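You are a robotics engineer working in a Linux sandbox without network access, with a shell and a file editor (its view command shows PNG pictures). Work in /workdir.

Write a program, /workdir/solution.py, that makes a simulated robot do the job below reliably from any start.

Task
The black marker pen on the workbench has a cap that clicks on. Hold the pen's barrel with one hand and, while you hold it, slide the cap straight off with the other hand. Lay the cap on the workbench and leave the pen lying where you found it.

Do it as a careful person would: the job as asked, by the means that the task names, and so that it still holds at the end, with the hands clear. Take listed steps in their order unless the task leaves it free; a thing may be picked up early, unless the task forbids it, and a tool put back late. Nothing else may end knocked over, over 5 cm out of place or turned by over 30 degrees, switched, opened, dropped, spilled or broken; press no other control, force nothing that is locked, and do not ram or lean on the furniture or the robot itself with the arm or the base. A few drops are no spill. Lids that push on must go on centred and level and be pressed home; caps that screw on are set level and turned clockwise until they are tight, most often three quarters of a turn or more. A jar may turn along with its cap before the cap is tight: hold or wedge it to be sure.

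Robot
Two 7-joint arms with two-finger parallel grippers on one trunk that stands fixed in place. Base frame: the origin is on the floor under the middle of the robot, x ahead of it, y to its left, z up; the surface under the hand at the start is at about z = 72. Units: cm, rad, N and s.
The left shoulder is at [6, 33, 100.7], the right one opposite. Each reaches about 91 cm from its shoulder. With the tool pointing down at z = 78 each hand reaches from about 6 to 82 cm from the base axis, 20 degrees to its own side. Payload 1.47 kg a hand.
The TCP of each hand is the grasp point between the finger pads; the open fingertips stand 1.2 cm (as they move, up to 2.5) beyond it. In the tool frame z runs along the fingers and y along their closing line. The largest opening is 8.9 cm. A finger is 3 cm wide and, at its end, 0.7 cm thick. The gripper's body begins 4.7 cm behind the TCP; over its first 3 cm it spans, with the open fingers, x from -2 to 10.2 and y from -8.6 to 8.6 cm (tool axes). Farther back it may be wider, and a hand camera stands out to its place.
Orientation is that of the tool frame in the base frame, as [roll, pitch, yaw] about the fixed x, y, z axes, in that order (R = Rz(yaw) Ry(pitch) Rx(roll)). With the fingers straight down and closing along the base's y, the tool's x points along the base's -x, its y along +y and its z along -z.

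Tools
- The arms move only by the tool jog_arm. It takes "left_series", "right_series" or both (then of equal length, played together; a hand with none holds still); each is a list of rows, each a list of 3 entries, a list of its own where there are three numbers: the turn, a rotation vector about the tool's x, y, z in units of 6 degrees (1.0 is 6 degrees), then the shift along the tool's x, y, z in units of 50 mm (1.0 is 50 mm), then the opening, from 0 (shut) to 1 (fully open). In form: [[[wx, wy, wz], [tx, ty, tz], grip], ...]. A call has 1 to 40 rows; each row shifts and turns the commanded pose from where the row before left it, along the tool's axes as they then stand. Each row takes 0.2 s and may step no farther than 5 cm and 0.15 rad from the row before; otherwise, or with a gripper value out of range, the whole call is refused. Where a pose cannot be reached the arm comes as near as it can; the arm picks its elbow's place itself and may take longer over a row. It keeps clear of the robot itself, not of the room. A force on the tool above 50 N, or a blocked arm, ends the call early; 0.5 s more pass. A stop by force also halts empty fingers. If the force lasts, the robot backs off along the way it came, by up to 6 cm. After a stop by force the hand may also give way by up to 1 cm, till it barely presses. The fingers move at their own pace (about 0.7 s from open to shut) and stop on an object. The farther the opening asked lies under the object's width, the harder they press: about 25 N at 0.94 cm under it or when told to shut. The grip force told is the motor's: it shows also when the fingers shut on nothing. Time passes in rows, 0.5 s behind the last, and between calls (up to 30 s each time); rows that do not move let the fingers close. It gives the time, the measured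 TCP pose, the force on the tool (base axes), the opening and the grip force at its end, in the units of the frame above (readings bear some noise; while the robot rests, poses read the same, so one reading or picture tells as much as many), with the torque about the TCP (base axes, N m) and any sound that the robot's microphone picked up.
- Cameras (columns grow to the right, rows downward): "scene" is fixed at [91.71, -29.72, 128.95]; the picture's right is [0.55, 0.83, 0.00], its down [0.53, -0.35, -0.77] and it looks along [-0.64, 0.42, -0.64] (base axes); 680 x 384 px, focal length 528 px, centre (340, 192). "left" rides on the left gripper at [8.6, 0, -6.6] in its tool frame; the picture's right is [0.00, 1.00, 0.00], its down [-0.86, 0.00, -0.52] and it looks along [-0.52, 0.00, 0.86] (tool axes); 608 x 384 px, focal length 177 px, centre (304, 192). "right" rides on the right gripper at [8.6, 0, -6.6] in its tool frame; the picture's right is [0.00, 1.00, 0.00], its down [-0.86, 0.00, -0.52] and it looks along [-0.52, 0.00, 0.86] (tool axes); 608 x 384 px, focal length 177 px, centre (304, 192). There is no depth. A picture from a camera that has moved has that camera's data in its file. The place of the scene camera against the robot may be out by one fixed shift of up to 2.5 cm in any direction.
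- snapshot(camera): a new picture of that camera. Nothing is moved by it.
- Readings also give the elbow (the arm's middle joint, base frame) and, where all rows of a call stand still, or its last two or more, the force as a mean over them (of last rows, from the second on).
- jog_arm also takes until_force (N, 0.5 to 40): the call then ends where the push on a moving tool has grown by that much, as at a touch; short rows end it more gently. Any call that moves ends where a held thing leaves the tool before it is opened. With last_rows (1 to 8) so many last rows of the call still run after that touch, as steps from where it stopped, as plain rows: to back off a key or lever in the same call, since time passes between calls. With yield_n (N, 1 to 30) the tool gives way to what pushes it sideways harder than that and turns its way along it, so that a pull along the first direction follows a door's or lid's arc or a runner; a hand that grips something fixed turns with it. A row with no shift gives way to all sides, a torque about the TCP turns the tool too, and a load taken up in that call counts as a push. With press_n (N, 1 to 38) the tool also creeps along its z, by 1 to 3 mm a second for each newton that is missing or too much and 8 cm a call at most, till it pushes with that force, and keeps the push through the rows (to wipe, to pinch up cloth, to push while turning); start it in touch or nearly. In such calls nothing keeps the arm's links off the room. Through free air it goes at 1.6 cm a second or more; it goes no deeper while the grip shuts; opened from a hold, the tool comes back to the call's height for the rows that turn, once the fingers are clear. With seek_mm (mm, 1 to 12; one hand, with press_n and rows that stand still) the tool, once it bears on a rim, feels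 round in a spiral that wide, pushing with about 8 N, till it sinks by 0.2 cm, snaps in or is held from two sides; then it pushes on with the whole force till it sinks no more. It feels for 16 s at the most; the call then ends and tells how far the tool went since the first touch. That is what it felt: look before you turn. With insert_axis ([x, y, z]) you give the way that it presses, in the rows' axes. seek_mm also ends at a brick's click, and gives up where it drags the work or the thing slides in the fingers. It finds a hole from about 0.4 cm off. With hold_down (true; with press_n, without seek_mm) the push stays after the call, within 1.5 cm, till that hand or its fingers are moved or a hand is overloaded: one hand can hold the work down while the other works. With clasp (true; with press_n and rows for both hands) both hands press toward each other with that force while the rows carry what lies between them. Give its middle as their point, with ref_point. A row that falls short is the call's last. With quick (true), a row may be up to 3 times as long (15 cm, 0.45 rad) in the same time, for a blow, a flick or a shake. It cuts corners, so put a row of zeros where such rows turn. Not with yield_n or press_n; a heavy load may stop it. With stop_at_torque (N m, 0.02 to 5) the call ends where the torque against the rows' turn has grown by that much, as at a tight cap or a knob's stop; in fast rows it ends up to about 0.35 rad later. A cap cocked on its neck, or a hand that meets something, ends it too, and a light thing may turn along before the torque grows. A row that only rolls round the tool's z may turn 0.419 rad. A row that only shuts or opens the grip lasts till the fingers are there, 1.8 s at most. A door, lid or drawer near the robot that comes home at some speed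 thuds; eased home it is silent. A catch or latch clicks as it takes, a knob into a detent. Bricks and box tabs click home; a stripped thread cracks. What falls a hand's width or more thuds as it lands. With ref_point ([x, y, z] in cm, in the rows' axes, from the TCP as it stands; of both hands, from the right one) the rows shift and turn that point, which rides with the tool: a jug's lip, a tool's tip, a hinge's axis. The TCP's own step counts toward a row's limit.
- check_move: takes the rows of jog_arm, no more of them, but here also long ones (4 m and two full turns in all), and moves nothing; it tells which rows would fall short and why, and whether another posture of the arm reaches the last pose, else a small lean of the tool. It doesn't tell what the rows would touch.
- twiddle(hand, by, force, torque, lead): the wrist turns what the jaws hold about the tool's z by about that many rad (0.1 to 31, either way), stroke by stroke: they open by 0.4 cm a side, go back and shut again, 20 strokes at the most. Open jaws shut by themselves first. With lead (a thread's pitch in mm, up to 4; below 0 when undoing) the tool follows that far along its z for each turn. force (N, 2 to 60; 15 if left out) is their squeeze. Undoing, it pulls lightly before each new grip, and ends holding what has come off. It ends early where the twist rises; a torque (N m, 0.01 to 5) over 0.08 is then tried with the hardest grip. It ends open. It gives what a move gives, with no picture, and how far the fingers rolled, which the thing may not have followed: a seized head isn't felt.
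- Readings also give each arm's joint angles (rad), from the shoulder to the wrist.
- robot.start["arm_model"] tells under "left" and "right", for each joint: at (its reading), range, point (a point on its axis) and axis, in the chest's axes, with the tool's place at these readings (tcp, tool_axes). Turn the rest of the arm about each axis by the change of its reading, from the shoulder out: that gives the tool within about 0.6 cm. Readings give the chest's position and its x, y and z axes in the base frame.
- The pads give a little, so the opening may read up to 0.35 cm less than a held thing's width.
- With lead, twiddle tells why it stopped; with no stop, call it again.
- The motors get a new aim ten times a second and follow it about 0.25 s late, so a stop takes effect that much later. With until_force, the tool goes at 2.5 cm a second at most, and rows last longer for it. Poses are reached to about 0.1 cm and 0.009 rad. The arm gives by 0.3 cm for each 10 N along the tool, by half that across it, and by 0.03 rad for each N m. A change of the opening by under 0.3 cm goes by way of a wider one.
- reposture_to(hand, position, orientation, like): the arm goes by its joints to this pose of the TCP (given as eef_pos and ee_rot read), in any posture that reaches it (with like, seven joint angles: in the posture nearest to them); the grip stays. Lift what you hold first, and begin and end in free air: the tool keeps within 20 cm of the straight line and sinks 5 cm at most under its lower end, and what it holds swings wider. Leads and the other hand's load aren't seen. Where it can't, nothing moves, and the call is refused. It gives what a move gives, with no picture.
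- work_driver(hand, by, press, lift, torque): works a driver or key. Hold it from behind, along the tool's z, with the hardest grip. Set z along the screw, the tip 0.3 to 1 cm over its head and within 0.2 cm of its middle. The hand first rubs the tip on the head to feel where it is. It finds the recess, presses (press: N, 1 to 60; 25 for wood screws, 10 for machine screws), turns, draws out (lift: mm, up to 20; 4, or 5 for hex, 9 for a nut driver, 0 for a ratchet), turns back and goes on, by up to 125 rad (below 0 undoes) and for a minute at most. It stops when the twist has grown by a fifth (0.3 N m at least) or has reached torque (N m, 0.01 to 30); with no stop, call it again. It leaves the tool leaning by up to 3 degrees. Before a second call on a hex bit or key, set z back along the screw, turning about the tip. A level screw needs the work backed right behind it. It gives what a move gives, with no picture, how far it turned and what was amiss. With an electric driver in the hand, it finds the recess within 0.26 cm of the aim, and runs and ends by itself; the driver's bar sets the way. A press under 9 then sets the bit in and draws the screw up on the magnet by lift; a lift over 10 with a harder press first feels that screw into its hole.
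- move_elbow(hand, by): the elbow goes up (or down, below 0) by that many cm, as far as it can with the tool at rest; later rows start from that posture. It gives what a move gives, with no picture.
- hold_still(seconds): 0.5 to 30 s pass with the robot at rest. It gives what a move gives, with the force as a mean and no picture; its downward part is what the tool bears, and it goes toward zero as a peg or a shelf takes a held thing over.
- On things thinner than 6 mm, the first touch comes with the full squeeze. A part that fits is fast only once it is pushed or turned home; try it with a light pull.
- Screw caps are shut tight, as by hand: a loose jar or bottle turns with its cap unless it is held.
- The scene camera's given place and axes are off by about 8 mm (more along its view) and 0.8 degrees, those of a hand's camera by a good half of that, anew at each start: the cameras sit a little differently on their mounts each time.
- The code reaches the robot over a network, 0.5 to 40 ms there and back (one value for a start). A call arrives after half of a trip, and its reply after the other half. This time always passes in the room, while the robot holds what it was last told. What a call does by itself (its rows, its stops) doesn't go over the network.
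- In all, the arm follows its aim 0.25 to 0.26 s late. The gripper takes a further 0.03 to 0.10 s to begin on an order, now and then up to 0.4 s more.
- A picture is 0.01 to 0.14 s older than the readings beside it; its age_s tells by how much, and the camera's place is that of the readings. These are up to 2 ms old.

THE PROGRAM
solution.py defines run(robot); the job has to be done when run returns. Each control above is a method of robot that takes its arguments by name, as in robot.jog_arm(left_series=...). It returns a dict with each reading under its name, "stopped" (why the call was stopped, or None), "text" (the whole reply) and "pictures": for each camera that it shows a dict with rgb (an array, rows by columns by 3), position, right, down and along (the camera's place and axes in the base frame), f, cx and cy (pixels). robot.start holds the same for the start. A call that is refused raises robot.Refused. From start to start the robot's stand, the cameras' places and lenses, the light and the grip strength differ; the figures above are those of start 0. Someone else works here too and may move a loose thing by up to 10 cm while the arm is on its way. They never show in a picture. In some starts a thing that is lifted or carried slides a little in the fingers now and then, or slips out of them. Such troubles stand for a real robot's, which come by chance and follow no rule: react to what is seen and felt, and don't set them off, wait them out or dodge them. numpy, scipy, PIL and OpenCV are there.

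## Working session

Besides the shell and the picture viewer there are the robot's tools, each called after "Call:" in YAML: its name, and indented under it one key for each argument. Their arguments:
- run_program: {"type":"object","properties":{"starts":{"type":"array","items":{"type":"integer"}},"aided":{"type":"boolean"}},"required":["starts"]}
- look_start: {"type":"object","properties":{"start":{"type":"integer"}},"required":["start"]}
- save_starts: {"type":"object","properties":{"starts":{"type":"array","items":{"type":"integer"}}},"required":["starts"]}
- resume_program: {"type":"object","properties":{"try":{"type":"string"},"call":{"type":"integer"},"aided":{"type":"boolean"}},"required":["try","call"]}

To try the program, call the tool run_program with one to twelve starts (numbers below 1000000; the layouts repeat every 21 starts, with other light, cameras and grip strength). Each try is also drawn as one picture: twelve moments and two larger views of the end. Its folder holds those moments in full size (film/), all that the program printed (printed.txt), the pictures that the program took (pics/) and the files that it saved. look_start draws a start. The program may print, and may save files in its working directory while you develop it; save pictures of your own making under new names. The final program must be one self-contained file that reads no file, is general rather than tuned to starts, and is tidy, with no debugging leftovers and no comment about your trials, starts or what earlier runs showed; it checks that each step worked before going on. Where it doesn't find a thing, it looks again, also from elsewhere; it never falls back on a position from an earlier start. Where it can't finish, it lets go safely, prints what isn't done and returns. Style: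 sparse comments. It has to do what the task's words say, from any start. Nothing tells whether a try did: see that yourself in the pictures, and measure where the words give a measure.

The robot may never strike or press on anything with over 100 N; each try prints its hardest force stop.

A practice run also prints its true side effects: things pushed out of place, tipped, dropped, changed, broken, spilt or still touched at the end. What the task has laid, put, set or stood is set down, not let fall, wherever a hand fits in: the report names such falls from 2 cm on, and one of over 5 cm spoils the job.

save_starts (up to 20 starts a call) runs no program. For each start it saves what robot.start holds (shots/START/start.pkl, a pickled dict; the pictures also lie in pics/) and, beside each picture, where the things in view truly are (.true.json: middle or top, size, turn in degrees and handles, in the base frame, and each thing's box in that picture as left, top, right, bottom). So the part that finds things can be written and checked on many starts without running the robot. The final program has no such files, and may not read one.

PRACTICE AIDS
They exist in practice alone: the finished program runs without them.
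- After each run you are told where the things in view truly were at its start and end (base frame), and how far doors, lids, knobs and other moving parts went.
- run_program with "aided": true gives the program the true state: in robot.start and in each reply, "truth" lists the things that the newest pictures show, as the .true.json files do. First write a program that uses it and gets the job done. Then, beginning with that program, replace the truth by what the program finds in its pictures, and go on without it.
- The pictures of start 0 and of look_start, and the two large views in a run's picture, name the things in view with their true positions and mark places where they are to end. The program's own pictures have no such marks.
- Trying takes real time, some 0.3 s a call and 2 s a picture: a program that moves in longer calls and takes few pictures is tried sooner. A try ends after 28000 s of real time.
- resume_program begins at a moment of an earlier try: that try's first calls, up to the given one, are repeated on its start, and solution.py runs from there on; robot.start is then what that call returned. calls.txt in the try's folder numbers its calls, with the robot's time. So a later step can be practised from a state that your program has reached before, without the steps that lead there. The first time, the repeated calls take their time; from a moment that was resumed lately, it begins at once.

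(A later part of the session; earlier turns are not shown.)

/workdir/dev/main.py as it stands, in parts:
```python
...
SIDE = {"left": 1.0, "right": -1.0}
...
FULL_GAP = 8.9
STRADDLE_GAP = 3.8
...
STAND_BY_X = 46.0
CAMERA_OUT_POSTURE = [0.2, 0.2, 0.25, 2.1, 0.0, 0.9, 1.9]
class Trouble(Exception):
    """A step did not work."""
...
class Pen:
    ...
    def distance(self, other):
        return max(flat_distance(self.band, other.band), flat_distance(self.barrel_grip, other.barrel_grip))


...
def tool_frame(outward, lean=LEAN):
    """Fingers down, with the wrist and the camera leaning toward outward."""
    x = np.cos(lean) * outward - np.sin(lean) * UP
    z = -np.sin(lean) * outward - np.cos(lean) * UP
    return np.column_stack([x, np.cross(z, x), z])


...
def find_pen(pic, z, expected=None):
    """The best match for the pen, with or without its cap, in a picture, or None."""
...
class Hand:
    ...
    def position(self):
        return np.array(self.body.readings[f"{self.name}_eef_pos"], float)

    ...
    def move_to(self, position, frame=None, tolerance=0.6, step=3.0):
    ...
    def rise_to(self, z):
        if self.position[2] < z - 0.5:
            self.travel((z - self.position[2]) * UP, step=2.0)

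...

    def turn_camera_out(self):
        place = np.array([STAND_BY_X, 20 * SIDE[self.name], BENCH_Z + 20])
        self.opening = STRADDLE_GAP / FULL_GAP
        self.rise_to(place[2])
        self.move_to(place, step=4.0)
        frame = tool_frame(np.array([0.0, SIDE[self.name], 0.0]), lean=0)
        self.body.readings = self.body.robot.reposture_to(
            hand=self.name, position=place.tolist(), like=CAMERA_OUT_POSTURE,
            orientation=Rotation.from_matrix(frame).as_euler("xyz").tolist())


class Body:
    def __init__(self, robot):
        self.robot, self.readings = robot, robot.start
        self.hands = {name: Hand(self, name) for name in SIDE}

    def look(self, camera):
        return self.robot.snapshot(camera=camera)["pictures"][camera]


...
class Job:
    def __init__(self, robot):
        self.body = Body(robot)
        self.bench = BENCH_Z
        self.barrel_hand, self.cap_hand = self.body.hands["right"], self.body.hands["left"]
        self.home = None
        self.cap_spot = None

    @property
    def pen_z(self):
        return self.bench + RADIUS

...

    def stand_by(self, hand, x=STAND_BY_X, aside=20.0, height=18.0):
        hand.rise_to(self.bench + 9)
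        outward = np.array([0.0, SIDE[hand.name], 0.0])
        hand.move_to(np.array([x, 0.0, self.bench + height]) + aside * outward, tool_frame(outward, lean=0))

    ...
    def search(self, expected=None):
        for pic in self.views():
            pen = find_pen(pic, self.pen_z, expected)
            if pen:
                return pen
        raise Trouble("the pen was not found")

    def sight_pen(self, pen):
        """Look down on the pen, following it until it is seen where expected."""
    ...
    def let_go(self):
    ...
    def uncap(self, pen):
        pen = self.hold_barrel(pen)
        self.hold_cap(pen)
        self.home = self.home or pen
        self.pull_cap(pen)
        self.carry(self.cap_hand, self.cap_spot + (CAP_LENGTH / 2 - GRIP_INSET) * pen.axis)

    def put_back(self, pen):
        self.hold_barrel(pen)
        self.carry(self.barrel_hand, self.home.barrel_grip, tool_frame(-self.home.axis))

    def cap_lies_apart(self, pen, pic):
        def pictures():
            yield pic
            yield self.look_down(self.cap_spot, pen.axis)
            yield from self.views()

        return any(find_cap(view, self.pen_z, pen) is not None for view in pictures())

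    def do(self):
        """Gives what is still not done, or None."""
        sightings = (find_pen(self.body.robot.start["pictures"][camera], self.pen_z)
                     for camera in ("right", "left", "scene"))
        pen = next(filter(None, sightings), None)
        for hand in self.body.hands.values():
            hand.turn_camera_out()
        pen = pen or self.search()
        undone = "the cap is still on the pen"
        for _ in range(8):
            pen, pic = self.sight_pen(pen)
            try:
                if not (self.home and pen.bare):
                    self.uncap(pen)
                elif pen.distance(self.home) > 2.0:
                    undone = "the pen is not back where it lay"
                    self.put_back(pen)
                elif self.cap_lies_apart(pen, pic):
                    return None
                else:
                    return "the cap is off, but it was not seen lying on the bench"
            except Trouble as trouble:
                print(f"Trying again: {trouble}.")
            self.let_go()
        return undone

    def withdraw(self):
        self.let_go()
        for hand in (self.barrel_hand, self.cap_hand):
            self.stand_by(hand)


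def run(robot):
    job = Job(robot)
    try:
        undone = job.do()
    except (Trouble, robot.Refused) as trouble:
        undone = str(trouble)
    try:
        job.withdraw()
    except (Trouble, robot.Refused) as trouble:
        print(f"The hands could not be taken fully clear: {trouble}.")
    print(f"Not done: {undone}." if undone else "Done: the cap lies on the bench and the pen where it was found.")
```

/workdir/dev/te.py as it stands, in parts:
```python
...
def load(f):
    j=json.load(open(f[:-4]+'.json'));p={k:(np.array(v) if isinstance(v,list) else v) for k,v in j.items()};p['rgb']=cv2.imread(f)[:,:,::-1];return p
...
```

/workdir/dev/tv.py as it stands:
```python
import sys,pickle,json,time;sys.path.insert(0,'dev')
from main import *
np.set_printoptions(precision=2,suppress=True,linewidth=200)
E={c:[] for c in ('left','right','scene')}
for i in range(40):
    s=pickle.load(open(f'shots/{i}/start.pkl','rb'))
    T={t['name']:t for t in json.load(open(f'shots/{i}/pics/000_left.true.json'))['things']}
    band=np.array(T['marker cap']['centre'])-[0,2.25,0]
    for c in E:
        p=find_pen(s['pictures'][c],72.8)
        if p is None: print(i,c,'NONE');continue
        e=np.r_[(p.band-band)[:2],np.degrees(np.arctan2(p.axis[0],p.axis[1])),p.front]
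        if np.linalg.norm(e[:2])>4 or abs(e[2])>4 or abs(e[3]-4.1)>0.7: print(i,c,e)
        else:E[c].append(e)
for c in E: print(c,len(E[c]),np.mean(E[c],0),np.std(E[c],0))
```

```bash
cd /workdir; python - <<'E'
s=open('dev/main.py').read()

a=s.index('    def turn_camera_out(self):'); b=s.index('class Body')
s=s[:a]+'''    def turn_camera_out(self):
        """Swing the wrist round where it is; tells whether that worked."""
        frame = tool_frame(np.array([0.0, SIDE[self.name], 0.0]), lean=0)
        try:
            self.body.readings = self.body.robot.reposture_to(
                hand=self.name, position=self.position.tolist(), like=CAMERA_OUT_POSTURE,
                orientation=Rotation.from_matrix(frame).as_euler("xyz").tolist())
        except self.body.robot.Refused:
            return False
        return self.frame[:, 0] @ frame[:, 0] > 0.98


'''+s[b:]

s=s.replace('''        self.cap_spot = None

    @property
    def pen_z''','''        self.cap_spot = None
        self.undone = "the cap is still on the pen"

    @property
    def pen_z''')

s=s.replace('''    def stand_by(self, hand, x=''','''    def get_ready(self):
        hands = self.body.hands.values()
        for x, aside, height in ((STAND_BY_X, 20, 20), (42, 28, 26), (50, 24, 32)):
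            for hand in hands:
                hand.opening = STRADDLE_GAP / FULL_GAP
                hand.rise_to(self.bench + height)
                hand.move_to(np.array([x, aside * SIDE[hand.name], self.bench + height]), step=4.0)
            if all(hand.turn_camera_out() for hand in hands):
                return
        raise Trouble("the wrists could not be turned into place")

    def stand_by(self, hand, x=''')

a=s.index('    def do(self):'); b=s.index('    def withdraw')
s=s[:a]+'''    def do(self):
        sightings = (find_pen(self.body.robot.start["pictures"][camera], self.pen_z)
                     for camera in ("right", "left", "scene"))
        pen = next(filter(None, sightings), None)
        self.get_ready()
        pen = pen or self.search()
        for _ in range(8):
            pen, pic = self.sight_pen(pen)
            try:
                if not (self.home and pen.bare):
                    self.undone = "the cap is still on the pen"
                    self.uncap(pen)
                    self.undone = "the cap was pulled, but pen and cap were not seen lying apart"
                elif pen.distance(self.home) > 2.0:
                    self.undone = "the pen is not back where it lay"
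                    self.put_back(pen)
                else:
                    break
            except Trouble as trouble:
                print(f"Trying again: {trouble}.")
            self.let_go()
        else:
            raise Trouble("too many attempts")
        self.undone = "the cap is off, but was not seen lying on the bench"
        if not self.cap_lies_apart(pen, pic):
            raise Trouble("no view showed it")

'''+s[b:]

a=s.index('def run(robot)')
s=s[:a]+'''def run(robot):
    job = Job(robot)
    try:
        job.do()
        outcome = "Done: the cap lies on the bench and the pen where it was found."
    except (Trouble, robot.Refused) as trouble:
        outcome = f"Not done: {job.undone} ({trouble})."
    try:
        job.withdraw()
    except (Trouble, robot.Refused) as trouble:
        print(f"The hands could not be taken fully clear: {trouble}.")
    print(outcome)
'''
s=s.replace('''        self.home = None
''','''        self.home = None  # the pen as it lay before the first pull
''')
open('dev/main.py','w').write(s)
E
cp dev/main.py solution.py; python -m pyflakes solution.py 2>&1 | head; awk 'length>120' solution.py; sed -n '/^# Moving/,$p' solution.py
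```

```text
python3.13: No module named pyflakes
# Moving

class Hand:
    def __init__(self, body, name):
        self.body, self.name = body, name
        self.opening = min(self.gap / FULL_GAP, 1.0)
        self.camera_errors = []

    @property
    def position(self):
        return np.array(self.body.readings[f"{self.name}_eef_pos"], float)

    @property
    def frame(self):
        return Rotation.from_euler("xyz", self.body.readings[f"{self.name}_ee_rot"]).as_matrix()

    @property
    def outward(self):
        return unit(np.cross(UP, self.frame[:, 1]))

    @property
    def gap(self):
        return self.body.readings[f"{self.name}_finger_gap"]

    @property
    def holding(self):
        return 1.1 < self.gap < 2.3

    def look(self):
        """A picture whose camera's place is corrected by where it has shown the fingertips."""
        pic = self.body.look(self.name)
        if abs(self.gap - STRADDLE_GAP) < 0.3:
            half = (self.gap + TIP_THICKNESS) / 2
            tips = self.position + np.array([[TIP_X, -half, TIP_Z], [TIP_X, half, TIP_Z]]) @ self.frame.T
            error = camera_error(pic, tips)
            if error is not None:
                self.camera_errors.append(self.frame.T @ error)
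        if not self.camera_errors:
            return pic
        return {**pic, "position": pic["position"] + self.frame @ np.median(self.camera_errors, axis=0)}

    def jog(self, rows, **options):
        """Play rows; tells whether they were stopped."""
        self.body.readings = self.body.robot.jog_arm(**{f"{self.name}_series": rows}, **options)
        return bool(self.body.readings["stopped"])

    def travel(self, shift, frame=None, step=3.0, **options):
        """A straight move by a base-frame shift; tells whether it was stopped."""
        now = self.frame
        turn = np.zeros(3) if frame is None else Rotation.from_matrix(now.T @ frame).as_rotvec()
        count = int(np.clip(np.ceil(max(np.linalg.norm(shift) / step, np.linalg.norm(turn) / 0.1)), 1, 40))
        rows = []
        for _ in range(count):
            rows.append([(turn / count / np.radians(6)).tolist(), (now.T @ shift / count / 5).tolist(), self.opening])
            now = now @ Rotation.from_rotvec(turn / count).as_matrix()
        return self.jog(rows, **options)

    def move_to(self, position, frame=None, tolerance=0.6, step=3.0):
        for _ in range(3):
            if self.travel(position - self.position, frame, step):
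                raise Trouble(f"the {self.name} hand was stopped on its way")
            if np.linalg.norm(position - self.position) < tolerance:
                return
        if np.linalg.norm(position - self.position) > 0.6:
            raise Trouble(f"the {self.name} hand cannot reach its place")

    def rise_to(self, z):
        if self.position[2] < z - 0.5:
            self.travel((z - self.position[2]) * UP, step=2.0)

    def touch_down(self, depth):
        """Go down until something is felt; tells whether it was."""
        return self.travel(-depth * UP, step=0.2, until_force=3)

    def set_gaps(self, gaps):
        openings = [float(np.clip(gap / FULL_GAP, 0, 1)) for gap in gaps]
        self.opening = openings[-1]
        self.jog([[[0, 0, 0], [0, 0, 0], opening] for opening in openings])

    def shut(self):
        self.set_gaps([2.9, 2.4, 2.0, 1.6, 1.2, 0.8, 0.0])

    def release(self):
        """Open by small steps, so that a round thing is not set rolling."""
        self.set_gaps([*np.arange(max(self.gap - 0.6, 0.35), STRADDLE_GAP - 0.35, 0.35), STRADDLE_GAP])

    def turn_camera_out(self):
        """Swing the wrist round where it is; tells whether that worked."""
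        frame = tool_frame(np.array([0.0, SIDE[self.name], 0.0]), lean=0)
        try:
            self.body.readings = self.body.robot.reposture_to(
                hand=self.name, position=self.position.tolist(), like=CAMERA_OUT_POSTURE,
                orientation=Rotation.from_matrix(frame).as_euler("xyz").tolist())
        except self.body.robot.Refused:
            return False
        return self.frame[:, 0] @ frame[:, 0] > 0.98


class Body:
    def __init__(self, robot):
        self.robot, self.readings = robot, robot.start
        self.hands = {name: Hand(self, name) for name in SIDE}

    def look(self, camera):
        return self.robot.snapshot(camera=camera)["pictures"][camera]


# The job

class Job:
    def __init__(self, robot):
        self.body = Body(robot)
        self.bench = BENCH_Z
        self.barrel_hand, self.cap_hand = self.body.hands["right"], self.body.hands["left"]
        self.home = None  # the pen as it lay before the first pull
        self.cap_spot = None
        self.undone = "the cap is still on the pen"

    @property
    def pen_z(self):
        return self.bench + RADIUS

    def above(self, point, clearance):
        """The TCP's place when the leaning fingertips are this far above the bench."""
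        return at_height(point, self.bench + TIP_DEPTH + clearance)

    def get_ready(self):
        hands = self.body.hands.values()
        for x, aside, height in ((STAND_BY_X, 20, 20), (42, 28, 26), (50, 24, 32)):
            for hand in hands:
                hand.opening = STRADDLE_GAP / FULL_GAP
                hand.rise_to(self.bench + height)
                hand.move_to(np.array([x, aside * SIDE[hand.name], self.bench + height]), step=4.0)
            if all(hand.turn_camera_out() for hand in hands):
                return
        raise Trouble("the wrists could not be turned into place")

    def stand_by(self, hand, x=STAND_BY_X, aside=20.0, height=18.0):
        hand.rise_to(self.bench + 9)
        outward = np.array([0.0, SIDE[hand.name], 0.0])
        hand.move_to(np.array([x, 0.0, self.bench + height]) + aside * outward, tool_frame(outward, lean=0))

    def look_down(self, point, axis):
        """A picture from above a point, taken by the barrel hand while the other one gives it room."""
        place = at_height(point + 5.0 * axis, self.bench + 13)
        self.stand_by(self.cap_hand, aside=max(20.0, place[1] * SIDE[self.cap_hand.name] + 17))
        self.barrel_hand.rise_to(self.bench + 9)
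        self.barrel_hand.move_to(place, tool_frame(-axis, lean=0))
        return self.barrel_hand.look()

    def views(self):
        """Pictures of the bench from one place after another."""
        for x, aside, height in ((46, 20, 18), (48, 12, 24), (40, 12, 26), (48, 22, 12)):
            for hand in (self.barrel_hand, self.cap_hand):
                self.stand_by(hand, x, aside, height)
            yield from (hand.look() for hand in (self.barrel_hand, self.cap_hand))
            yield self.body.look("scene")

    def search(self, expected=None):
        for pic in self.views():
            pen = find_pen(pic, self.pen_z, expected)
            if pen:
                return pen
        raise Trouble("the pen was not found")

    def sight_pen(self, pen):
        """Look down on the pen, following it until it is seen where expected."""
        for _ in range(6):
            if pen.axis[1] * SIDE[self.cap_hand.name] < -0.1:
                self.barrel_hand, self.cap_hand = self.cap_hand, self.barrel_hand
            pic = self.look_down(pen.band, pen.axis)
            seen = find_pen(pic, self.pen_z, pen)
            if seen and seen.distance(pen) < 3.0:
                return seen, pic
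            pen = seen or self.search(pen)
        raise Trouble("the pen was not seen steadily")

    def grip(self, hand, point, outward):
        """Straddle the pen, feel for the bench and shut just above it."""
        hand.move_to(self.above(point, 2.5), tool_frame(outward), tolerance=0.18, step=1.5)
        touched = hand.touch_down(4.5)
        surface = hand.position[2] - TIP_DEPTH
        if not touched or surface > self.bench + 0.9:
            raise Trouble(f"the {hand.name} fingers did not get down to the bench")
        hand.travel(0.15 * UP)
        hand.shut()
        if not hand.holding:
            raise Trouble(f"the {hand.name} fingers did not get hold of the pen")
        self.bench = surface

    def hold_barrel(self, pen):
        """Grip the barrel; gives the pen as the fingers have lined it up."""
        hand = self.barrel_hand
        hand.move_to(self.above(pen.barrel_grip, 4.0), tool_frame(-pen.axis))
        seen = find_pen(hand.look(), self.pen_z, pen)
        if seen and seen.distance(pen) > 1.6:
            raise Trouble("the pen has been moved")
        self.grip(hand, pen.barrel_grip, -pen.axis)
        axis = -hand.outward
        band = at_height(hand.position, self.pen_z) + ((pen.band - hand.position) @ axis) * axis
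        return Pen(band, axis, pen.front)

    def hold_cap(self, pen):
        """Look at the held pen from its other end, choose a place for the cap, and grip it."""
        hand = self.cap_hand
        end = pen.front if pen.front > CAP_END + 0.8 else CAP_END
        point = pen.band + (end - GRIP_INSET) * pen.axis
        hand.move_to(self.above(point + 2 * pen.axis, HOVER), tool_frame(pen.axis))
        pic = hand.look()
        found = band_on_line(pic, *centre_line(pic, pen.band, pen.axis, -1.5, 3.0), 4.0)
        shift = (found[0] - pen.band) @ pen.axis if found else 0.0
        if abs(shift) > 1.8:
            raise Trouble("the pen is not held by the end of its barrel")
        self.cap_spot = free_spot(pic, self.bench, pen)
        self.grip(hand, point + shift / 2 * pen.axis, pen.axis)

    def pull_cap(self, pen):
        start = self.cap_hand.position
        self.cap_hand.travel(PULL * pen.axis, step=0.3, until_force=25)
        if not (self.barrel_hand.holding and self.cap_hand.holding):
            raise Trouble("a hand lost its hold during the pull")
        if (self.cap_hand.position - start) @ pen.axis < PULL - 0.6:
            raise Trouble("the cap did not come off")

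    def carry(self, hand, point, frame=None):
        """Take what the hand holds to a point, just clear of the bench, and lay it down there."""
        hand.travel(0.6 * UP, step=0.3)
        for _ in range(2):
            if hand.holding and flat_distance(point, hand.position) > 0.5:
                hand.travel(at_height(point - hand.position, 0), frame, step=0.8)
        if hand.holding:
            hand.touch_down(1.5)
        hand.release()

    def let_go(self):
        for hand in (self.cap_hand, self.barrel_hand):
            if hand.gap < STRADDLE_GAP - 0.5:
                if hand.holding and hand.position[2] > self.above(hand.position, 0.45)[2]:
                    hand.touch_down(3.0)
                hand.release()
        for hand in (self.cap_hand, self.barrel_hand):
            hand.rise_to(self.above(hand.position, HOVER)[2])

    def uncap(self, pen):
        pen = self.hold_barrel(pen)
        self.hold_cap(pen)
        self.home = self.home or pen
        self.pull_cap(pen)
        self.carry(self.cap_hand, self.cap_spot + (CAP_LENGTH / 2 - GRIP_INSET) * pen.axis)

    def put_back(self, pen):
        self.hold_barrel(pen)
        self.carry(self.barrel_hand, self.home.barrel_grip, tool_frame(-self.home.axis))

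    def cap_lies_apart(self, pen, pic):
        def pictures():
            yield pic
            yield self.look_down(self.cap_spot, pen.axis)
            yield from self.views()

        return any(find_cap(view, self.pen_z, pen) is not None for view in pictures())

    def do(self):
        sightings = (find_pen(self.body.robot.start["pictures"][camera], self.pen_z)
                     for camera in ("right", "left", "scene"))
        pen = next(filter(None, sightings), None)
        self.get_ready()
        pen = pen or self.search()
        for _ in range(8):
            pen, pic = self.sight_pen(pen)
            try:
                if not (self.home and pen.bare):
                    self.undone = "the cap is still on the pen"
                    self.uncap(pen)
                    self.undone = "the cap was pulled, but pen and cap were not seen lying apart"
                elif pen.distance(self.home) > 2.0:
                    self.undone = "the pen is not back where it lay"
                    self.put_back(pen)
                else:
                    break
            except Trouble as trouble:
                print(f"Trying again: {trouble}.")
            self.let_go()
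        else:
            raise Trouble("too many attempts")
        self.undone = "the cap is off, but was not seen lying on the bench"
        if not self.cap_lies_apart(pen, pic):
            raise Trouble("no view showed it")

    def withdraw(self):
        self.let_go()
        for hand in (self.barrel_hand, self.cap_hand):
            self.stand_by(hand)


def run(robot):
    job = Job(robot)
    try:
        job.do()
        outcome = "Done: the cap lies on the bench and the pen where it was found."
    except (Trouble, robot.Refused) as trouble:
        outcome = f"Not done: {job.undone} ({trouble})."
    try:
        job.withdraw()
    except (Trouble, robot.Refused) as trouble:
        print(f"The hands could not be taken fully clear: {trouble}.")
    print(outcome)
```

Call:
save_starts:
  starts: [40,41,42,43,44,45,46,47,48,49,50,51,52,53,54,55,56,57,58,59]

```text
shots/40: start.pkl, pics/000_scene.true.json, pics/000_right.true.json, pics/000_left.true.json
shots/41: start.pkl, pics/000_scene.true.json, pics/000_right.true.json, pics/000_left.true.json
shots/42: start.pkl, pics/000_scene.true.json, pics/000_right.true.json, pics/000_left.true.json
shots/43: start.pkl, pics/000_scene.true.json, pics/000_right.true.json, pics/000_left.true.json
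shots/44: start.pkl, pics/000_scene.true.json, pics/000_right.true.json, pics/000_left.true.json
shots/45: start.pkl, pics/000_scene.true.json, pics/000_right.true.json, pics/000_left.true.json
shots/46: start.pkl, pics/000_scene.true.json, pics/000_right.true.json, pics/000_left.true.json
shots/47: start.pkl, pics/000_scene.true.json, pics/000_right.true.json, pics/000_left.true.json
shots/48: start.pkl, pics/000_scene.true.json, pics/000_right.true.json, pics/000_left.true.json
shots/49: start.pkl, pics/000_scene.true.json, pics/000_right.true.json, pics/000_left.true.json
shots/50: start.pkl, pics/000_scene.true.json, pics/000_right.true.json, pics/000_left.true.json
shots/51: start.pkl, pics/000_scene.true.json, pics/000_right.true.json, pics/000_left.true.json
shots/52: start.pkl, pics/000_scene.true.json, pics/000_right.true.json, pics/000_left.true.json
shots/53: start.pkl, pics/000_scene.true.json, pics/000_right.true.json, pics/000_left.true.json
shots/54: start.pkl, pics/000_scene.true.json, pics/000_right.true.json, pics/000_left.true.json
shots/55: start.pkl, pics/000_scene.true.json, pics/000_right.true.json, pics/000_left.true.json
shots/56: start.pkl, pics/000_scene.true.json, pics/000_right.true.json, pics/000_left.true.json
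shots/57: start.pkl, pics/000_scene.true.json, pics/000_right.true.json, pics/000_left.true.json
shots/58: start.pkl, pics/000_scene.true.json, pics/000_right.true.json, pics/000_left.true.json
shots/59: start.pkl, pics/000_scene.true.json, pics/000_right.true.json, pics/000_left.true.json
```

Call:
save_starts:
  starts: [60,61,62,63,64,65,66,67,68,69,70,71,72,73,74,75,76,77,78,79]

```text
shots/60: start.pkl, pics/000_scene.true.json, pics/000_right.true.json, pics/000_left.true.json
shots/61: start.pkl, pics/000_scene.true.json, pics/000_right.true.json, pics/000_left.true.json
shots/62: start.pkl, pics/000_scene.true.json, pics/000_right.true.json, pics/000_left.true.json
shots/63: start.pkl, pics/000_scene.true.json, pics/000_right.true.json, pics/000_left.true.json
shots/64: start.pkl, pics/000_scene.true.json, pics/000_right.true.json, pics/000_left.true.json
shots/65: start.pkl, pics/000_scene.true.json, pics/000_right.true.json, pics/000_left.true.json
shots/66: start.pkl, pics/000_scene.true.json, pics/000_right.true.json, pics/000_left.true.json
shots/67: start.pkl, pics/000_scene.true.json, pics/000_right.true.json, pics/000_left.true.json
shots/68: start.pkl, pics/000_scene.true.json, pics/000_right.true.json, pics/000_left.true.json
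shots/69: start.pkl, pics/000_scene.true.json, pics/000_right.true.json, pics/000_left.true.json
shots/70: start.pkl, pics/000_scene.true.json, pics/000_right.true.json, pics/000_left.true.json
shots/71: start.pkl, pics/000_scene.true.json, pics/000_right.true.json, pics/000_left.true.json
shots/72: start.pkl, pics/000_scene.true.json, pics/000_right.true.json, pics/000_left.true.json
shots/73: start.pkl, pics/000_scene.true.json, pics/000_right.true.json, pics/000_left.true.json
shots/74: start.pkl, pics/000_scene.true.json, pics/000_right.true.json, pics/000_left.true.json
shots/75: start.pkl, pics/000_scene.true.json, pics/000_right.true.json, pics/000_left.true.json
shots/76: start.pkl, pics/000_scene.true.json, pics/000_right.true.json, pics/000_left.true.json
shots/77: start.pkl, pics/000_scene.true.json, pics/000_right.true.json, pics/000_left.true.json
shots/78: start.pkl, pics/000_scene.true.json, pics/000_right.true.json, pics/000_left.true.json
shots/79: start.pkl, pics/000_scene.true.json, pics/000_right.true.json, pics/000_left.true.json
```

Call:
save_starts:
  starts: [80,81,82,83,84,85,86,87,88,89,90,91,92,93,94,95,96,97,98,99]

```text
shots/80: start.pkl, pics/000_scene.true.json, pics/000_right.true.json, pics/000_left.true.json
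shots/81: start.pkl, pics/000_scene.true.json, pics/000_right.true.json, pics/000_left.true.json
shots/82: start.pkl, pics/000_scene.true.json, pics/000_right.true.json, pics/000_left.true.json
shots/83: start.pkl, pics/000_scene.true.json, pics/000_right.true.json, pics/000_left.true.json
shots/84: start.pkl, pics/000_scene.true.json, pics/000_right.true.json, pics/000_left.true.json
shots/85: start.pkl, pics/000_scene.true.json, pics/000_right.true.json, pics/000_left.true.json
shots/86: start.pkl, pics/000_scene.true.json, pics/000_right.true.json, pics/000_left.true.json
shots/87: start.pkl, pics/000_scene.true.json, pics/000_right.true.json, pics/000_left.true.json
shots/88: start.pkl, pics/000_scene.true.json, pics/000_right.true.json, pics/000_left.true.json
shots/89: start.pkl, pics/000_scene.true.json, pics/000_right.true.json, pics/000_left.true.json
shots/90: start.pkl, pics/000_scene.true.json, pics/000_right.true.json, pics/000_left.true.json
shots/91: start.pkl, pics/000_scene.true.json, pics/000_right.true.json, pics/000_left.true.json
shots/92: start.pkl, pics/000_scene.true.json, pics/000_right.true.json, pics/000_left.true.json
shots/93: start.pkl, pics/000_scene.true.json, pics/000_right.true.json, pics/000_left.true.json
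shots/94: start.pkl, pics/000_scene.true.json, pics/000_right.true.json, pics/000_left.true.json
shots/95: start.pkl, pics/000_scene.true.json, pics/000_right.true.json, pics/000_left.true.json
shots/96: start.pkl, pics/000_scene.true.json, pics/000_right.true.json, pics/000_left.true.json
shots/97: start.pkl, pics/000_scene.true.json, pics/000_right.true.json, pics/000_left.true.json
shots/98: start.pkl, pics/000_scene.true.json, pics/000_right.true.json, pics/000_left.true.json
shots/99: start.pkl, pics/000_scene.true.json, pics/000_right.true.json, pics/000_left.true.json
```

```bash
cd /workdir; sed -i 's/range(40)/range(40,100)/' dev/tv.py; python - <<'E'
import json,glob,collections
c=collections.Counter()
for i in range(100):
    T={}
    for f in glob.glob(f'/workdir/shots/{i}/pics/*.true.json'):
        T.update({t['name']:t for t in json.load(open(f))['things']})
    c[(tuple(T['marker pen']['centre']),T['marker pen']['yaw'],tuple(T['marker pen']['size']))]+=1
print(c)
E
python dev/tv.py
```

```text
Counter({((55.1, 1.7, 72.8), 0.0, (1.5, 1.5, 9.4)): 70, ((50.1, 1.7, 72.8), 0.0, (1.5, 1.5, 9.4)): 20, ((60.1, 1.7, 72.8), 0.0, (1.5, 1.5, 9.4)): 10})
48 scene NONE
49 scene NONE
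54 left NONE
54 scene [-3.53 -2.51  0.39  4.45]
67 scene NONE
84 left [-0.29 -1.48  1.5   4.87]
85 scene NONE
92 scene [0.99 4.39 2.38 4.55]
96 scene [ 2.87 -3.33  0.23  4.34]
left 58 [-0.14  0.02  0.84  4.2 ] [0.49 0.51 0.72 0.22]
right 60 [-0.06 -0.23  1.34  4.06] [0.43 0.56 0.88 0.09]
scene 53 [-0.51  0.06  0.82  4.22] [1.28 1.13 0.7  0.11]
```

Call:
run_program:
  starts: [1001,2002,3003,4004,5005,6006,7007,8008,9009,10010,11011,12012]

```text
start 1001: the program ran to its end; ended at 61 s after 33 calls; force stops 0; side effects: none; picture: runs/013_start1001/film.png
truly, at the start (base frame, cm): marker pen middle [55.1, 1.7, 72.8], turned 0.0 degrees; rouge packet middle [47.3, 27.2, 72.3], turned -128.0 degrees; marker cap middle [55.1, 5.6, 72.8], turned 0.0 degrees; dividers leg middle [71.9, -12.4, 72.4], turned to 0.0 degrees (shut 0.0, open 70.0); brass dividers middle [75.1, -11.1, 72.4], turned 14.0 degrees; brass vase middle [76.4, 3.7, 85.6], turned 10.0 degrees; fringed seat cushion middle [74.2, -49.3, 74.7]; small card box middle [75.8, -5.7, 72.8], turned -22.0 degrees; tweezers arm middle [85.5, -15.1, 72.4], turned to -0.0 degrees (shut 0.0, open 6.0); steel tweezers middle [86.0, -14.5, 72.4], turned -16.0 degrees
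truly, at the end (base frame, cm): marker pen middle [55.6, 1.7, 72.7], turned 178.0 degrees; rouge packet middle [47.3, 27.2, 72.3], turned -128.0 degrees; marker cap middle [55.2, 12.2, 72.7], turned -1.0 degrees; dividers leg middle [71.9, -12.4, 72.4], turned to 0.0 degrees (shut 0.0, open 70.0); brass dividers middle [75.1, -11.1, 72.4], turned 14.0 degrees; brass vase middle [76.4, 3.7, 85.6], turned 10.0 degrees; small card box middle [75.8, -5.7, 72.8], turned -22.0 degrees; card box tray middle [77.3, -6.3, 72.6], slid to 1.7 (shut 0.0, open 3.2); centre punch middle [80.6, -6.7, 72.3], turned -136.0 degrees; fringed seat cushion middle [74.2, -49.3, 74.7]; tweezers arm middle [85.5, -15.1, 72.4], turned to -0.0 degrees (shut 0.0, open 6.0); steel tweezers middle [86.0, -14.5, 72.4], turned -16.0 degrees
truly, parts that move: dividers leg turns from 0 (shut) to 70 (open) degrees: 0 at the start, 0 to 0 on the way, 0 at the end; tweezers arm turns from 0 (shut) to 6 (open) degrees: -0 at the start, -0 to -0 on the way, -0 at the end; card box tray slides from 0 (shut) to 32 (open) mm: 17 at the start, 17 to 17 on the way, 17 at the end
Done: the cap lies on the bench and the pen where it was found.

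start 2002: the program ran to its end; ended at 61 s after 32 calls; force stops 0; side effects: none; picture: runs/013_start2002/film.png
truly, at the start (base frame, cm): marker pen middle [55.1, 1.7, 72.8], turned 0.0 degrees; rouge packet middle [47.3, 27.2, 72.3], turned -128.0 degrees; brass vase middle [76.4, 3.7, 85.6], turned 10.0 degrees; marker cap middle [55.1, 5.6, 72.8], turned 0.0 degrees; dividers leg middle [71.9, -12.4, 72.4], turned to 0.0 degrees (shut 0.0, open 70.0); brass dividers middle [75.1, -11.1, 72.4], turned 14.0 degrees
truly, at the end (base frame, cm): marker pen middle [55.1, 1.7, 72.7], turned -2.0 degrees; rouge packet middle [47.3, 27.2, 72.3], turned -128.0 degrees; marker cap middle [55.2, 12.6, 72.7], turned -1.0 degrees; dividers leg middle [71.9, -12.4, 72.4], turned to 0.0 degrees (shut 0.0, open 70.0); brass dividers middle [75.1, -11.1, 72.4], turned 14.0 degrees; brass vase middle [76.4, 3.7, 85.6], turned 10.0 degrees; small card box middle [75.8, -5.7, 72.8], turned -22.0 degrees; card box tray middle [77.3, -6.3, 72.6], slid to 1.7 (shut 0.0, open 3.2); centre punch middle [80.6, -6.7, 72.3], turned -136.0 degrees; fringed seat cushion middle [74.2, -49.3, 74.7]; tweezers arm middle [85.5, -15.1, 72.4], turned to -0.0 degrees (shut 0.0, open 6.0); steel tweezers middle [86.0, -14.5, 72.4], turned -16.0 degrees
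truly, parts that move: dividers leg turns from 0 (shut) to 70 (open) degrees: 0 at the start, 0 to 0 on the way, 0 at the end; card box tray slides from 0 (shut) to 32 (open) mm: 17 at the start, 17 to 17 on the way, 17 at the end; tweezers arm turns from 0 (shut) to 6 (open) degrees: -0 at the start, -0 to -0 on the way, -0 at the end
Done: the cap lies on the bench and the pen where it was found.

start 3003: the program ran to its end; ended at 64 s after 33 calls; force stops 0; side effects: none; picture: runs/013_start3003/film.png
truly, at the start (base frame, cm): marker pen middle [60.1, 1.7, 72.8], turned 0.0 degrees; rouge packet middle [52.3, 27.2, 72.3], turned -128.0 degrees; marker cap middle [60.1, 5.6, 72.8], turned 0.0 degrees; brass vase middle [81.4, 3.7, 85.6], turned 10.0 degrees; dividers leg middle [76.9, -12.4, 72.4], turned to 0.0 degrees (shut 0.0, open 70.0); brass dividers middle [80.1, -11.1, 72.4], turned 14.0 degrees; small card box middle [80.8, -5.7, 72.8], turned -22.0 degrees; card box tray middle [82.3, -6.3, 72.6], slid to 1.7 (shut 0.0, open 3.2)
truly, at the end (base frame, cm): marker pen middle [60.0, 1.7, 72.7], turned -1.0 degrees; rouge packet middle [52.3, 27.2, 72.3], turned -128.0 degrees; marker cap middle [60.3, 12.1, 72.7], turned -1.0 degrees; dividers leg middle [76.9, -12.4, 72.4], turned to 0.0 degrees (shut 0.0, open 70.0); brass dividers middle [80.1, -11.1, 72.4], turned 14.0 degrees; brass vase middle [81.4, 3.7, 85.6], turned 10.0 degrees; small card box middle [80.8, -5.7, 72.8], turned -22.0 degrees; card box tray middle [82.3, -6.3, 72.6], slid to 1.7 (shut 0.0, open 3.2)
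truly, parts that move: dividers leg turns from 0 (shut) to 70 (open) degrees: 0 at the start, 0 to 0 on the way, 0 at the end; card box tray slides from 0 (shut) to 32 (open) mm: 17 at the start, 17 to 17 on the way, 17 at the end; tweezers arm turns from 0 (shut) to 6 (open) degrees: -0 at the start, -0 to -0 on the way, -0 at the end
Done: the cap lies on the bench and the pen where it was found.

start 4004: the program ran to its end; ended at 62 s after 33 calls; force stops 0; side effects: none; picture: runs/013_start4004/film.png
truly, at the start (base frame, cm): marker pen middle [55.1, 1.7, 72.8], turned 0.0 degrees; rouge packet middle [47.3, 27.2, 72.3], turned -128.0 degrees; marker cap middle [55.1, 5.6, 72.8], turned 0.0 degrees; brass vase middle [76.4, 3.7, 85.6], turned 10.0 degrees; dividers leg middle [71.9, -12.4, 72.4], turned to 0.0 degrees (shut 0.0, open 70.0); brass dividers middle [75.1, -11.1, 72.4], turned 14.0 degrees; small card box middle [75.8, -5.7, 72.8], turned -22.0 degrees; card box tray middle [77.3, -6.3, 72.6], slid to 1.7 (shut 0.0, open 3.2); fringed seat cushion middle [74.2, -49.3, 74.7]; centre punch middle [80.6, -6.7, 72.3], turned -136.0 degrees; brass vase middle [91.8, 1.1, 85.6], turned -40.0 degrees
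truly, at the end (base frame, cm): marker pen middle [55.1, 1.7, 72.7], turned -2.0 degrees; rouge packet middle [47.3, 27.2, 72.3], turned -128.0 degrees; marker cap middle [55.6, 12.4, 72.7], turned -2.0 degrees; dividers leg middle [71.9, -12.4, 72.4], turned to 0.0 degrees (shut 0.0, open 70.0); brass dividers middle [75.1, -11.1, 72.4], turned 14.0 degrees; brass vase middle [76.4, 3.7, 85.6], turned 10.0 degrees; small card box middle [75.8, -5.7, 72.8], turned -22.0 degrees; card box tray middle [77.3, -6.3, 72.6], slid to 1.7 (shut 0.0, open 3.2); centre punch middle [80.6, -6.7, 72.3], turned -136.0 degrees; fringed seat cushion middle [74.2, -49.3, 74.7]; tweezers arm middle [85.5, -15.1, 72.4], turned to -0.0 degrees (shut 0.0, open 6.0); steel tweezers middle [86.0, -14.5, 72.4], turned -16.0 degrees
truly, parts that move: dividers leg turns from 0 (shut) to 70 (open) degrees: 0 at the start, 0 to 0 on the way, 0 at the end; card box tray slides from 0 (shut) to 32 (open) mm: 17 at the start, 17 to 17 on the way, 17 at the end; tweezers arm turns from 0 (shut) to 6 (open) degrees: -0 at the start, -0 to -0 on the way, -0 at the end
Done: the cap lies on the bench and the pen where it was found.

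start 5005: the program ran to its end; ended at 60 s after 32 calls; force stops 0; side effects: none; picture: runs/013_start5005/film.png
truly, at the start (base frame, cm): marker pen middle [55.1, 1.7, 72.8], turned 0.0 degrees; rouge packet middle [47.3, 27.2, 72.3], turned -128.0 degrees; dividers leg middle [71.9, -12.4, 72.4], turned to 0.0 degrees (shut 0.0, open 70.0); brass dividers middle [75.1, -11.1, 72.4], turned 14.0 degrees; marker cap middle [55.1, 5.6, 72.8], turned 0.0 degrees; small card box middle [75.8, -5.7, 72.8], turned -22.0 degrees; card box tray middle [77.3, -6.3, 72.6], slid to 1.7 (shut 0.0, open 3.2); brass vase middle [76.4, 3.7, 85.6], turned 10.0 degrees; fringed seat cushion middle [74.2, -49.3, 74.7]; tweezers arm middle [85.5, -15.1, 72.4], turned to -0.0 degrees (shut 0.0, open 6.0); steel tweezers middle [86.0, -14.5, 72.4], turned -16.0 degrees
truly, at the end (base frame, cm): marker pen middle [55.1, 1.7, 72.7], turned -2.0 degrees; rouge packet middle [47.3, 27.2, 72.3], turned -128.0 degrees; marker cap middle [55.5, 12.0, 72.7], turned -1.0 degrees; dividers leg middle [71.9, -12.4, 72.4], turned to 0.0 degrees (shut 0.0, open 70.0); brass dividers middle [75.1, -11.1, 72.4], turned 14.0 degrees; brass vase middle [76.4, 3.7, 85.6], turned 10.0 degrees; small card box middle [75.8, -5.7, 72.8], turned -22.0 degrees; card box tray middle [77.3, -6.3, 72.6], slid to 1.7 (shut 0.0, open 3.2); centre punch middle [80.6, -6.7, 72.3], turned -136.0 degrees; fringed seat cushion middle [74.2, -49.3, 74.7]; tweezers arm middle [85.5, -15.1, 72.4], turned to -0.0 degrees (shut 0.0, open 6.0); steel tweezers middle [86.0, -14.5, 72.4], turned -16.0 degrees
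truly, parts that move: dividers leg turns from 0 (shut) to 70 (open) degrees: 0 at the start, 0 to 0 on the way, 0 at the end; card box tray slides from 0 (shut) to 32 (open) mm: 17 at the start, 17 to 17 on the way, 17 at the end; tweezers arm turns from 0 (shut) to 6 (open) degrees: -0 at the start, -0 to -0 on the way, -0 at the end
Done: the cap lies on the bench and the pen where it was found.

start 6006: the program ran to its end; ended at 63 s after 33 calls; force stops 0; side effects: none; picture: runs/013_start6006/film.png
truly, at the start (base frame, cm): marker pen middle [60.1, 1.7, 72.8], turned 0.0 degrees; rouge packet middle [52.3, 27.2, 72.3], turned -128.0 degrees; marker cap middle [60.1, 5.6, 72.8], turned 0.0 degrees; dividers leg middle [76.9, -12.4, 72.4], turned to 0.0 degrees (shut 0.0, open 70.0); brass dividers middle [80.1, -11.1, 72.4], turned 14.0 degrees; small card box middle [80.8, -5.7, 72.8], turned -22.0 degrees; brass vase middle [81.4, 3.7, 85.6], turned 10.0 degrees; card box tray middle [82.3, -6.3, 72.6], slid to 1.7 (shut 0.0, open 3.2); fringed seat cushion middle [79.2, -49.3, 74.7]; tweezers arm middle [90.5, -15.1, 72.4], turned to -0.0 degrees (shut 0.0, open 6.0); steel tweezers middle [91.0, -14.5, 72.4], turned -16.0 degrees
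truly, at the end (base frame, cm): marker pen middle [59.9, 1.7, 72.7], turned 4.0 degrees; rouge packet middle [52.3, 27.2, 72.3], turned -128.0 degrees; marker cap middle [60.5, 12.2, 72.7], turned -1.0 degrees; dividers leg middle [76.9, -12.4, 72.4], turned to 0.0 degrees (shut 0.0, open 70.0); brass dividers middle [80.1, -11.1, 72.4], turned 14.0 degrees; brass vase middle [81.4, 3.7, 85.6], turned 10.0 degrees; small card box middle [80.8, -5.7, 72.8], turned -22.0 degrees; card box tray middle [82.3, -6.3, 72.6], slid to 1.7 (shut 0.0, open 3.2)
truly, parts that move: dividers leg turns from 0 (shut) to 70 (open) degrees: 0 at the start, 0 to 0 on the way, 0 at the end; card box tray slides from 0 (shut) to 32 (open) mm: 17 at the start, 17 to 17 on the way, 17 at the end; tweezers arm turns from 0 (shut) to 6 (open) degrees: -0 at the start, -0 to -0 on the way, -0 at the end
Done: the cap lies on the bench and the pen where it was found.

start 7007: the program ran to its end; ended at 60 s after 33 calls; force stops 0; side effects: none; picture: runs/013_start7007/film.png
truly, at the start (base frame, cm): marker pen middle [55.1, 1.7, 72.8], turned 0.0 degrees; rouge packet middle [47.3, 27.2, 72.3], turned -128.0 degrees; marker cap middle [55.1, 5.6, 72.8], turned 0.0 degrees; dividers leg middle [71.9, -12.4, 72.4], turned to 0.0 degrees (shut 0.0, open 70.0); brass dividers middle [75.1, -11.1, 72.4], turned 14.0 degrees; brass vase middle [76.4, 3.7, 85.6], turned 10.0 degrees; fringed seat cushion middle [74.2, -49.3, 74.7]; small card box middle [75.8, -5.7, 72.8], turned -22.0 degrees; tweezers arm middle [85.5, -15.1, 72.4], turned to -0.0 degrees (shut 0.0, open 6.0); steel tweezers middle [86.0, -14.5, 72.4], turned -16.0 degrees
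truly, at the end (base frame, cm): marker pen middle [54.9, 1.7, 72.7], turned -2.0 degrees; rouge packet middle [47.3, 27.2, 72.3], turned -128.0 degrees; marker cap middle [55.4, 11.9, 72.7], turned -1.0 degrees; dividers leg middle [71.9, -12.4, 72.4], turned to 0.0 degrees (shut 0.0, open 70.0); brass dividers middle [75.1, -11.1, 72.4], turned 14.0 degrees; brass vase middle [76.4, 3.7, 85.6], turned 10.0 degrees; small card box middle [75.8, -5.7, 72.8], turned -22.0 degrees; card box tray middle [77.3, -6.3, 72.6], slid to 1.7 (shut 0.0, open 3.2); centre punch middle [80.6, -6.7, 72.3], turned -136.0 degrees; fringed seat cushion middle [74.2, -49.3, 74.7]; tweezers arm middle [85.5, -15.1, 72.4], turned to -0.0 degrees (shut 0.0, open 6.0); steel tweezers middle [86.0, -14.5, 72.4], turned -16.0 degrees
truly, parts that move: dividers leg turns from 0 (shut) to 70 (open) degrees: 0 at the start, 0 to 0 on the way, 0 at the end; tweezers arm turns from 0 (shut) to 6 (open) degrees: -0 at the start, -0 to -0 on the way, -0 at the end; card box tray slides from 0 (shut) to 32 (open) mm: 17 at the start, 17 to 17 on the way, 17 at the end
Done: the cap lies on the bench and the pen where it was found.

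start 8008: the program ran to its end; ended at 63 s after 34 calls; force stops 0; side effects: none; picture: runs/013_start8008/film.png
truly, at the start (base frame, cm): marker pen middle [55.1, 1.7, 72.8], turned 0.0 degrees; rouge packet middle [47.3, 27.3, 72.3], turned -128.0 degrees; brass vase middle [76.4, 3.7, 85.6], turned 10.0 degrees; dividers leg middle [71.9, -12.4, 72.4], turned to 0.0 degrees (shut 0.0, open 70.0); marker cap middle [55.1, 5.6, 72.8], turned 0.0 degrees; brass dividers middle [75.1, -11.1, 72.4], turned 14.0 degrees; small card box middle [75.8, -5.7, 72.8], turned -22.0 degrees; card box tray middle [77.3, -6.3, 72.6], slid to 1.7 (shut 0.0, open 3.2); centre punch middle [80.6, -6.7, 72.3], turned -136.0 degrees; tweezers arm middle [85.5, -15.0, 72.4], turned to -0.0 degrees (shut 0.0, open 6.0); steel tweezers middle [86.0, -14.5, 72.4], turned -16.0 degrees; fringed seat cushion middle [74.2, -49.3, 74.7]; brass vase middle [91.8, 1.1, 85.6], turned -40.0 degrees
truly, at the end (base frame, cm): marker pen middle [55.3, 1.7, 72.7], turned -2.0 degrees; rouge packet middle [47.3, 27.3, 72.3], turned -128.0 degrees; marker cap middle [55.6, 12.8, 72.7], turned -2.0 degrees; dividers leg middle [71.9, -12.4, 72.4], turned to 0.0 degrees (shut 0.0, open 70.0); brass dividers middle [75.1, -11.1, 72.4], turned 14.0 degrees; brass vase middle [76.4, 3.7, 85.6], turned 10.0 degrees; small card box middle [75.8, -5.7, 72.8], turned -22.0 degrees; card box tray middle [77.3, -6.3, 72.6], slid to 1.7 (shut 0.0, open 3.2); centre punch middle [80.6, -6.7, 72.3], turned -136.0 degrees; fringed seat cushion middle [74.2, -49.3, 74.7]; tweezers arm middle [85.5, -15.0, 72.4], turned to -0.0 degrees (shut 0.0, open 6.0); steel tweezers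 middle [86.0, -14.5, 72.4], turned -16.0 degrees
truly, parts that move: dividers leg turns from 0 (shut) to 70 (open) degrees: 0 at the start, 0 to 0 on the way, 0 at the end; card box tray slides from 0 (shut) to 32 (open) mm: 17 at the start, 17 to 17 on the way, 17 at the end; tweezers arm turns from 0 (shut) to 6 (open) degrees: -0 at the start, -0 to -0 on the way, -0 at the end
Done: the cap lies on the bench and the pen where it was found.

start 9009: the program ran to its end; ended at 61 s after 32 calls; force stops 0; side effects: none; picture: runs/013_start9009/film.png
truly, at the start (base frame, cm): marker pen middle [60.1, 1.7, 72.8], turned 0.0 degrees; rouge packet middle [52.3, 27.2, 72.3], turned -128.0 degrees; dividers leg middle [76.9, -12.4, 72.4], turned to 0.0 degrees (shut 0.0, open 70.0); brass dividers middle [80.1, -11.1, 72.4], turned 14.0 degrees; marker cap middle [60.1, 5.6, 72.8], turned 0.0 degrees; small card box middle [80.8, -5.7, 72.8], turned -22.0 degrees; brass vase middle [81.4, 3.7, 85.6], turned 10.0 degrees; card box tray middle [82.3, -6.3, 72.6], slid to 1.7 (shut 0.0, open 3.2); tweezers arm middle [90.5, -15.1, 72.4], turned to -0.0 degrees (shut 0.0, open 6.0); steel tweezers middle [91.0, -14.5, 72.4], turned -16.0 degrees; fringed seat cushion middle [79.2, -49.3, 74.7]
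truly, at the end (base frame, cm): marker pen middle [60.4, 1.7, 72.7], turned 1.0 degrees; rouge packet middle [52.3, 27.2, 72.3], turned -128.0 degrees; marker cap middle [60.4, 12.1, 72.7], turned 0.0 degrees; dividers leg middle [76.9, -12.4, 72.4], turned to 0.0 degrees (shut 0.0, open 70.0); brass dividers middle [80.1, -11.1, 72.4], turned 14.0 degrees; brass vase middle [81.4, 3.7, 85.6], turned 10.0 degrees; small card box middle [80.8, -5.7, 72.8], turned -22.0 degrees; card box tray middle [82.3, -6.3, 72.6], slid to 1.7 (shut 0.0, open 3.2)
truly, parts that move: dividers leg turns from 0 (shut) to 70 (open) degrees: 0 at the start, 0 to 0 on the way, 0 at the end; card box tray slides from 0 (shut) to 32 (open) mm: 17 at the start, 17 to 17 on the way, 17 at the end; tweezers arm turns from 0 (shut) to 6 (open) degrees: -0 at the start, -0 to -0 on the way, -0 at the end
Done: the cap lies on the bench and the pen where it was found.

start 10010: the program ran to its end; ended at 62 s after 34 calls; force stops 0; side effects: none; picture: runs/013_start10010/film.png
truly, at the start (base frame, cm): marker pen middle [55.1, 1.7, 72.8], turned 0.0 degrees; rouge packet middle [47.3, 27.2, 72.3], turned -128.0 degrees; marker cap middle [55.1, 5.6, 72.8], turned 0.0 degrees; brass vase middle [76.4, 3.7, 85.6], turned 10.0 degrees; brass dividers middle [75.1, -11.1, 72.4], turned 14.0 degrees; dividers leg middle [71.9, -12.4, 72.4], turned to 0.0 degrees (shut 0.0, open 70.0); small card box middle [75.8, -5.7, 72.8], turned -22.0 degrees; card box tray middle [77.3, -6.3, 72.6], slid to 1.7 (shut 0.0, open 3.2)
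truly, at the end (base frame, cm): marker pen middle [55.3, 1.7, 72.7], turned 1.0 degrees; rouge packet middle [47.3, 27.2, 72.3], turned -128.0 degrees; marker cap middle [55.2, 11.8, 72.7], turned 0.0 degrees; dividers leg middle [71.9, -12.4, 72.4], turned to 0.0 degrees (shut 0.0, open 70.0); brass dividers middle [75.1, -11.1, 72.4], turned 14.0 degrees; brass vase middle [76.4, 3.7, 85.6], turned 10.0 degrees; small card box middle [75.8, -5.7, 72.8], turned -22.0 degrees; card box tray middle [77.3, -6.3, 72.6], slid to 1.7 (shut 0.0, open 3.2); centre punch middle [80.6, -6.7, 72.3], turned -136.0 degrees; fringed seat cushion middle [74.2, -49.3, 74.7]; tweezers arm middle [85.5, -15.1, 72.4], turned to -0.0 degrees (shut 0.0, open 6.0); steel tweezers middle [86.0, -14.5, 72.4], turned -16.0 degrees
truly, parts that move: dividers leg turns from 0 (shut) to 70 (open) degrees: 0 at the start, 0 to 0 on the way, 0 at the end; card box tray slides from 0 (shut) to 32 (open) mm: 17 at the start, 17 to 17 on the way, 17 at the end; tweezers arm turns from 0 (shut) to 6 (open) degrees: -0 at the start, -0 to -0 on the way, -0 at the end
Done: the cap lies on the bench and the pen where it was found.

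start 11011: the program ran to its end; ended at 60 s after 32 calls; force stops 0; side effects: none; picture: runs/013_start11011/film.png
truly, at the start (base frame, cm): marker pen middle [55.1, 1.7, 72.8], turned 0.0 degrees; rouge packet middle [47.3, 27.2, 72.3], turned -128.0 degrees; marker cap middle [55.1, 5.6, 72.8], turned 0.0 degrees; brass vase middle [76.4, 3.7, 85.6], turned 10.0 degrees; dividers leg middle [71.9, -12.4, 72.4], turned to 0.0 degrees (shut 0.0, open 70.0); brass dividers middle [75.1, -11.1, 72.4], turned 14.0 degrees; small card box middle [75.8, -5.7, 72.8], turned -22.0 degrees; card box tray middle [77.3, -6.3, 72.6], slid to 1.7 (shut 0.0, open 3.2)
truly, at the end (base frame, cm): marker pen middle [55.1, 1.7, 72.7], turned -1.0 degrees; rouge packet middle [47.3, 27.2, 72.3], turned -128.0 degrees; marker cap middle [55.2, 12.1, 72.7], turned -1.0 degrees; dividers leg middle [71.9, -12.4, 72.4], turned to 0.0 degrees (shut 0.0, open 70.0); brass dividers middle [75.1, -11.1, 72.4], turned 14.0 degrees; brass vase middle [76.4, 3.7, 85.6], turned 10.0 degrees; small card box middle [75.8, -5.7, 72.8], turned -22.0 degrees; card box tray middle [77.3, -6.3, 72.6], slid to 1.7 (shut 0.0, open 3.2); centre punch middle [80.6, -6.7, 72.3], turned -136.0 degrees; fringed seat cushion middle [74.2, -49.3, 74.7]; tweezers arm middle [85.5, -15.1, 72.4], turned to -0.0 degrees (shut 0.0, open 6.0); steel tweezers middle [86.0, -14.5, 72.4], turned -16.0 degrees
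truly, parts that move: dividers leg turns from 0 (shut) to 70 (open) degrees: 0 at the start, 0 to 0 on the way, 0 at the end; card box tray slides from 0 (shut) to 32 (open) mm: 17 at the start, 17 to 17 on the way, 17 at the end; tweezers arm turns from 0 (shut) to 6 (open) degrees: -0 at the start, -0 to -0 on the way, -0 at the end
Done: the cap lies on the bench and the pen where it was found.

start 12012: the program ran to its end; ended at 63 s after 33 calls; force stops 0; side effects: none; picture: runs/013_start12012/film.png
truly, at the start (base frame, cm): marker pen middle [60.1, 1.7, 72.8], turned 0.0 degrees; rouge packet middle [52.3, 27.2, 72.3], turned -128.0 degrees; marker cap middle [60.1, 5.6, 72.8], turned 0.0 degrees; dividers leg middle [76.9, -12.4, 72.4], turned to 0.0 degrees (shut 0.0, open 70.0); brass dividers middle [80.1, -11.1, 72.4], turned 14.0 degrees; brass vase middle [81.4, 3.7, 85.6], turned 10.0 degrees
truly, at the end (base frame, cm): marker pen middle [60.4, 1.7, 72.7], turned 16.0 degrees; rouge packet middle [52.3, 27.2, 72.3], turned -128.0 degrees; marker cap middle [60.4, 12.4, 72.7], turned -2.0 degrees; dividers leg middle [76.9, -12.4, 72.4], turned to 0.0 degrees (shut 0.0, open 70.0); brass dividers middle [80.1, -11.1, 72.4], turned 14.0 degrees; brass vase middle [81.4, 3.7, 85.6], turned 10.0 degrees; small card box middle [80.8, -5.7, 72.8], turned -22.0 degrees; card box tray middle [82.3, -6.3, 72.6], slid to 1.7 (shut 0.0, open 3.2)
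truly, parts that move: dividers leg turns from 0 (shut) to 70 (open) degrees: 0 at the start, 0 to 0 on the way, 0 at the end; card box tray slides from 0 (shut) to 32 (open) mm: 17 at the start, 17 to 17 on the way, 17 at the end; tweezers arm turns from 0 (shut) to 6 (open) degrees: -0 at the start, -0 to -0 on the way, -0 at the end
Done: the cap lies on the bench and the pen where it was found.
```

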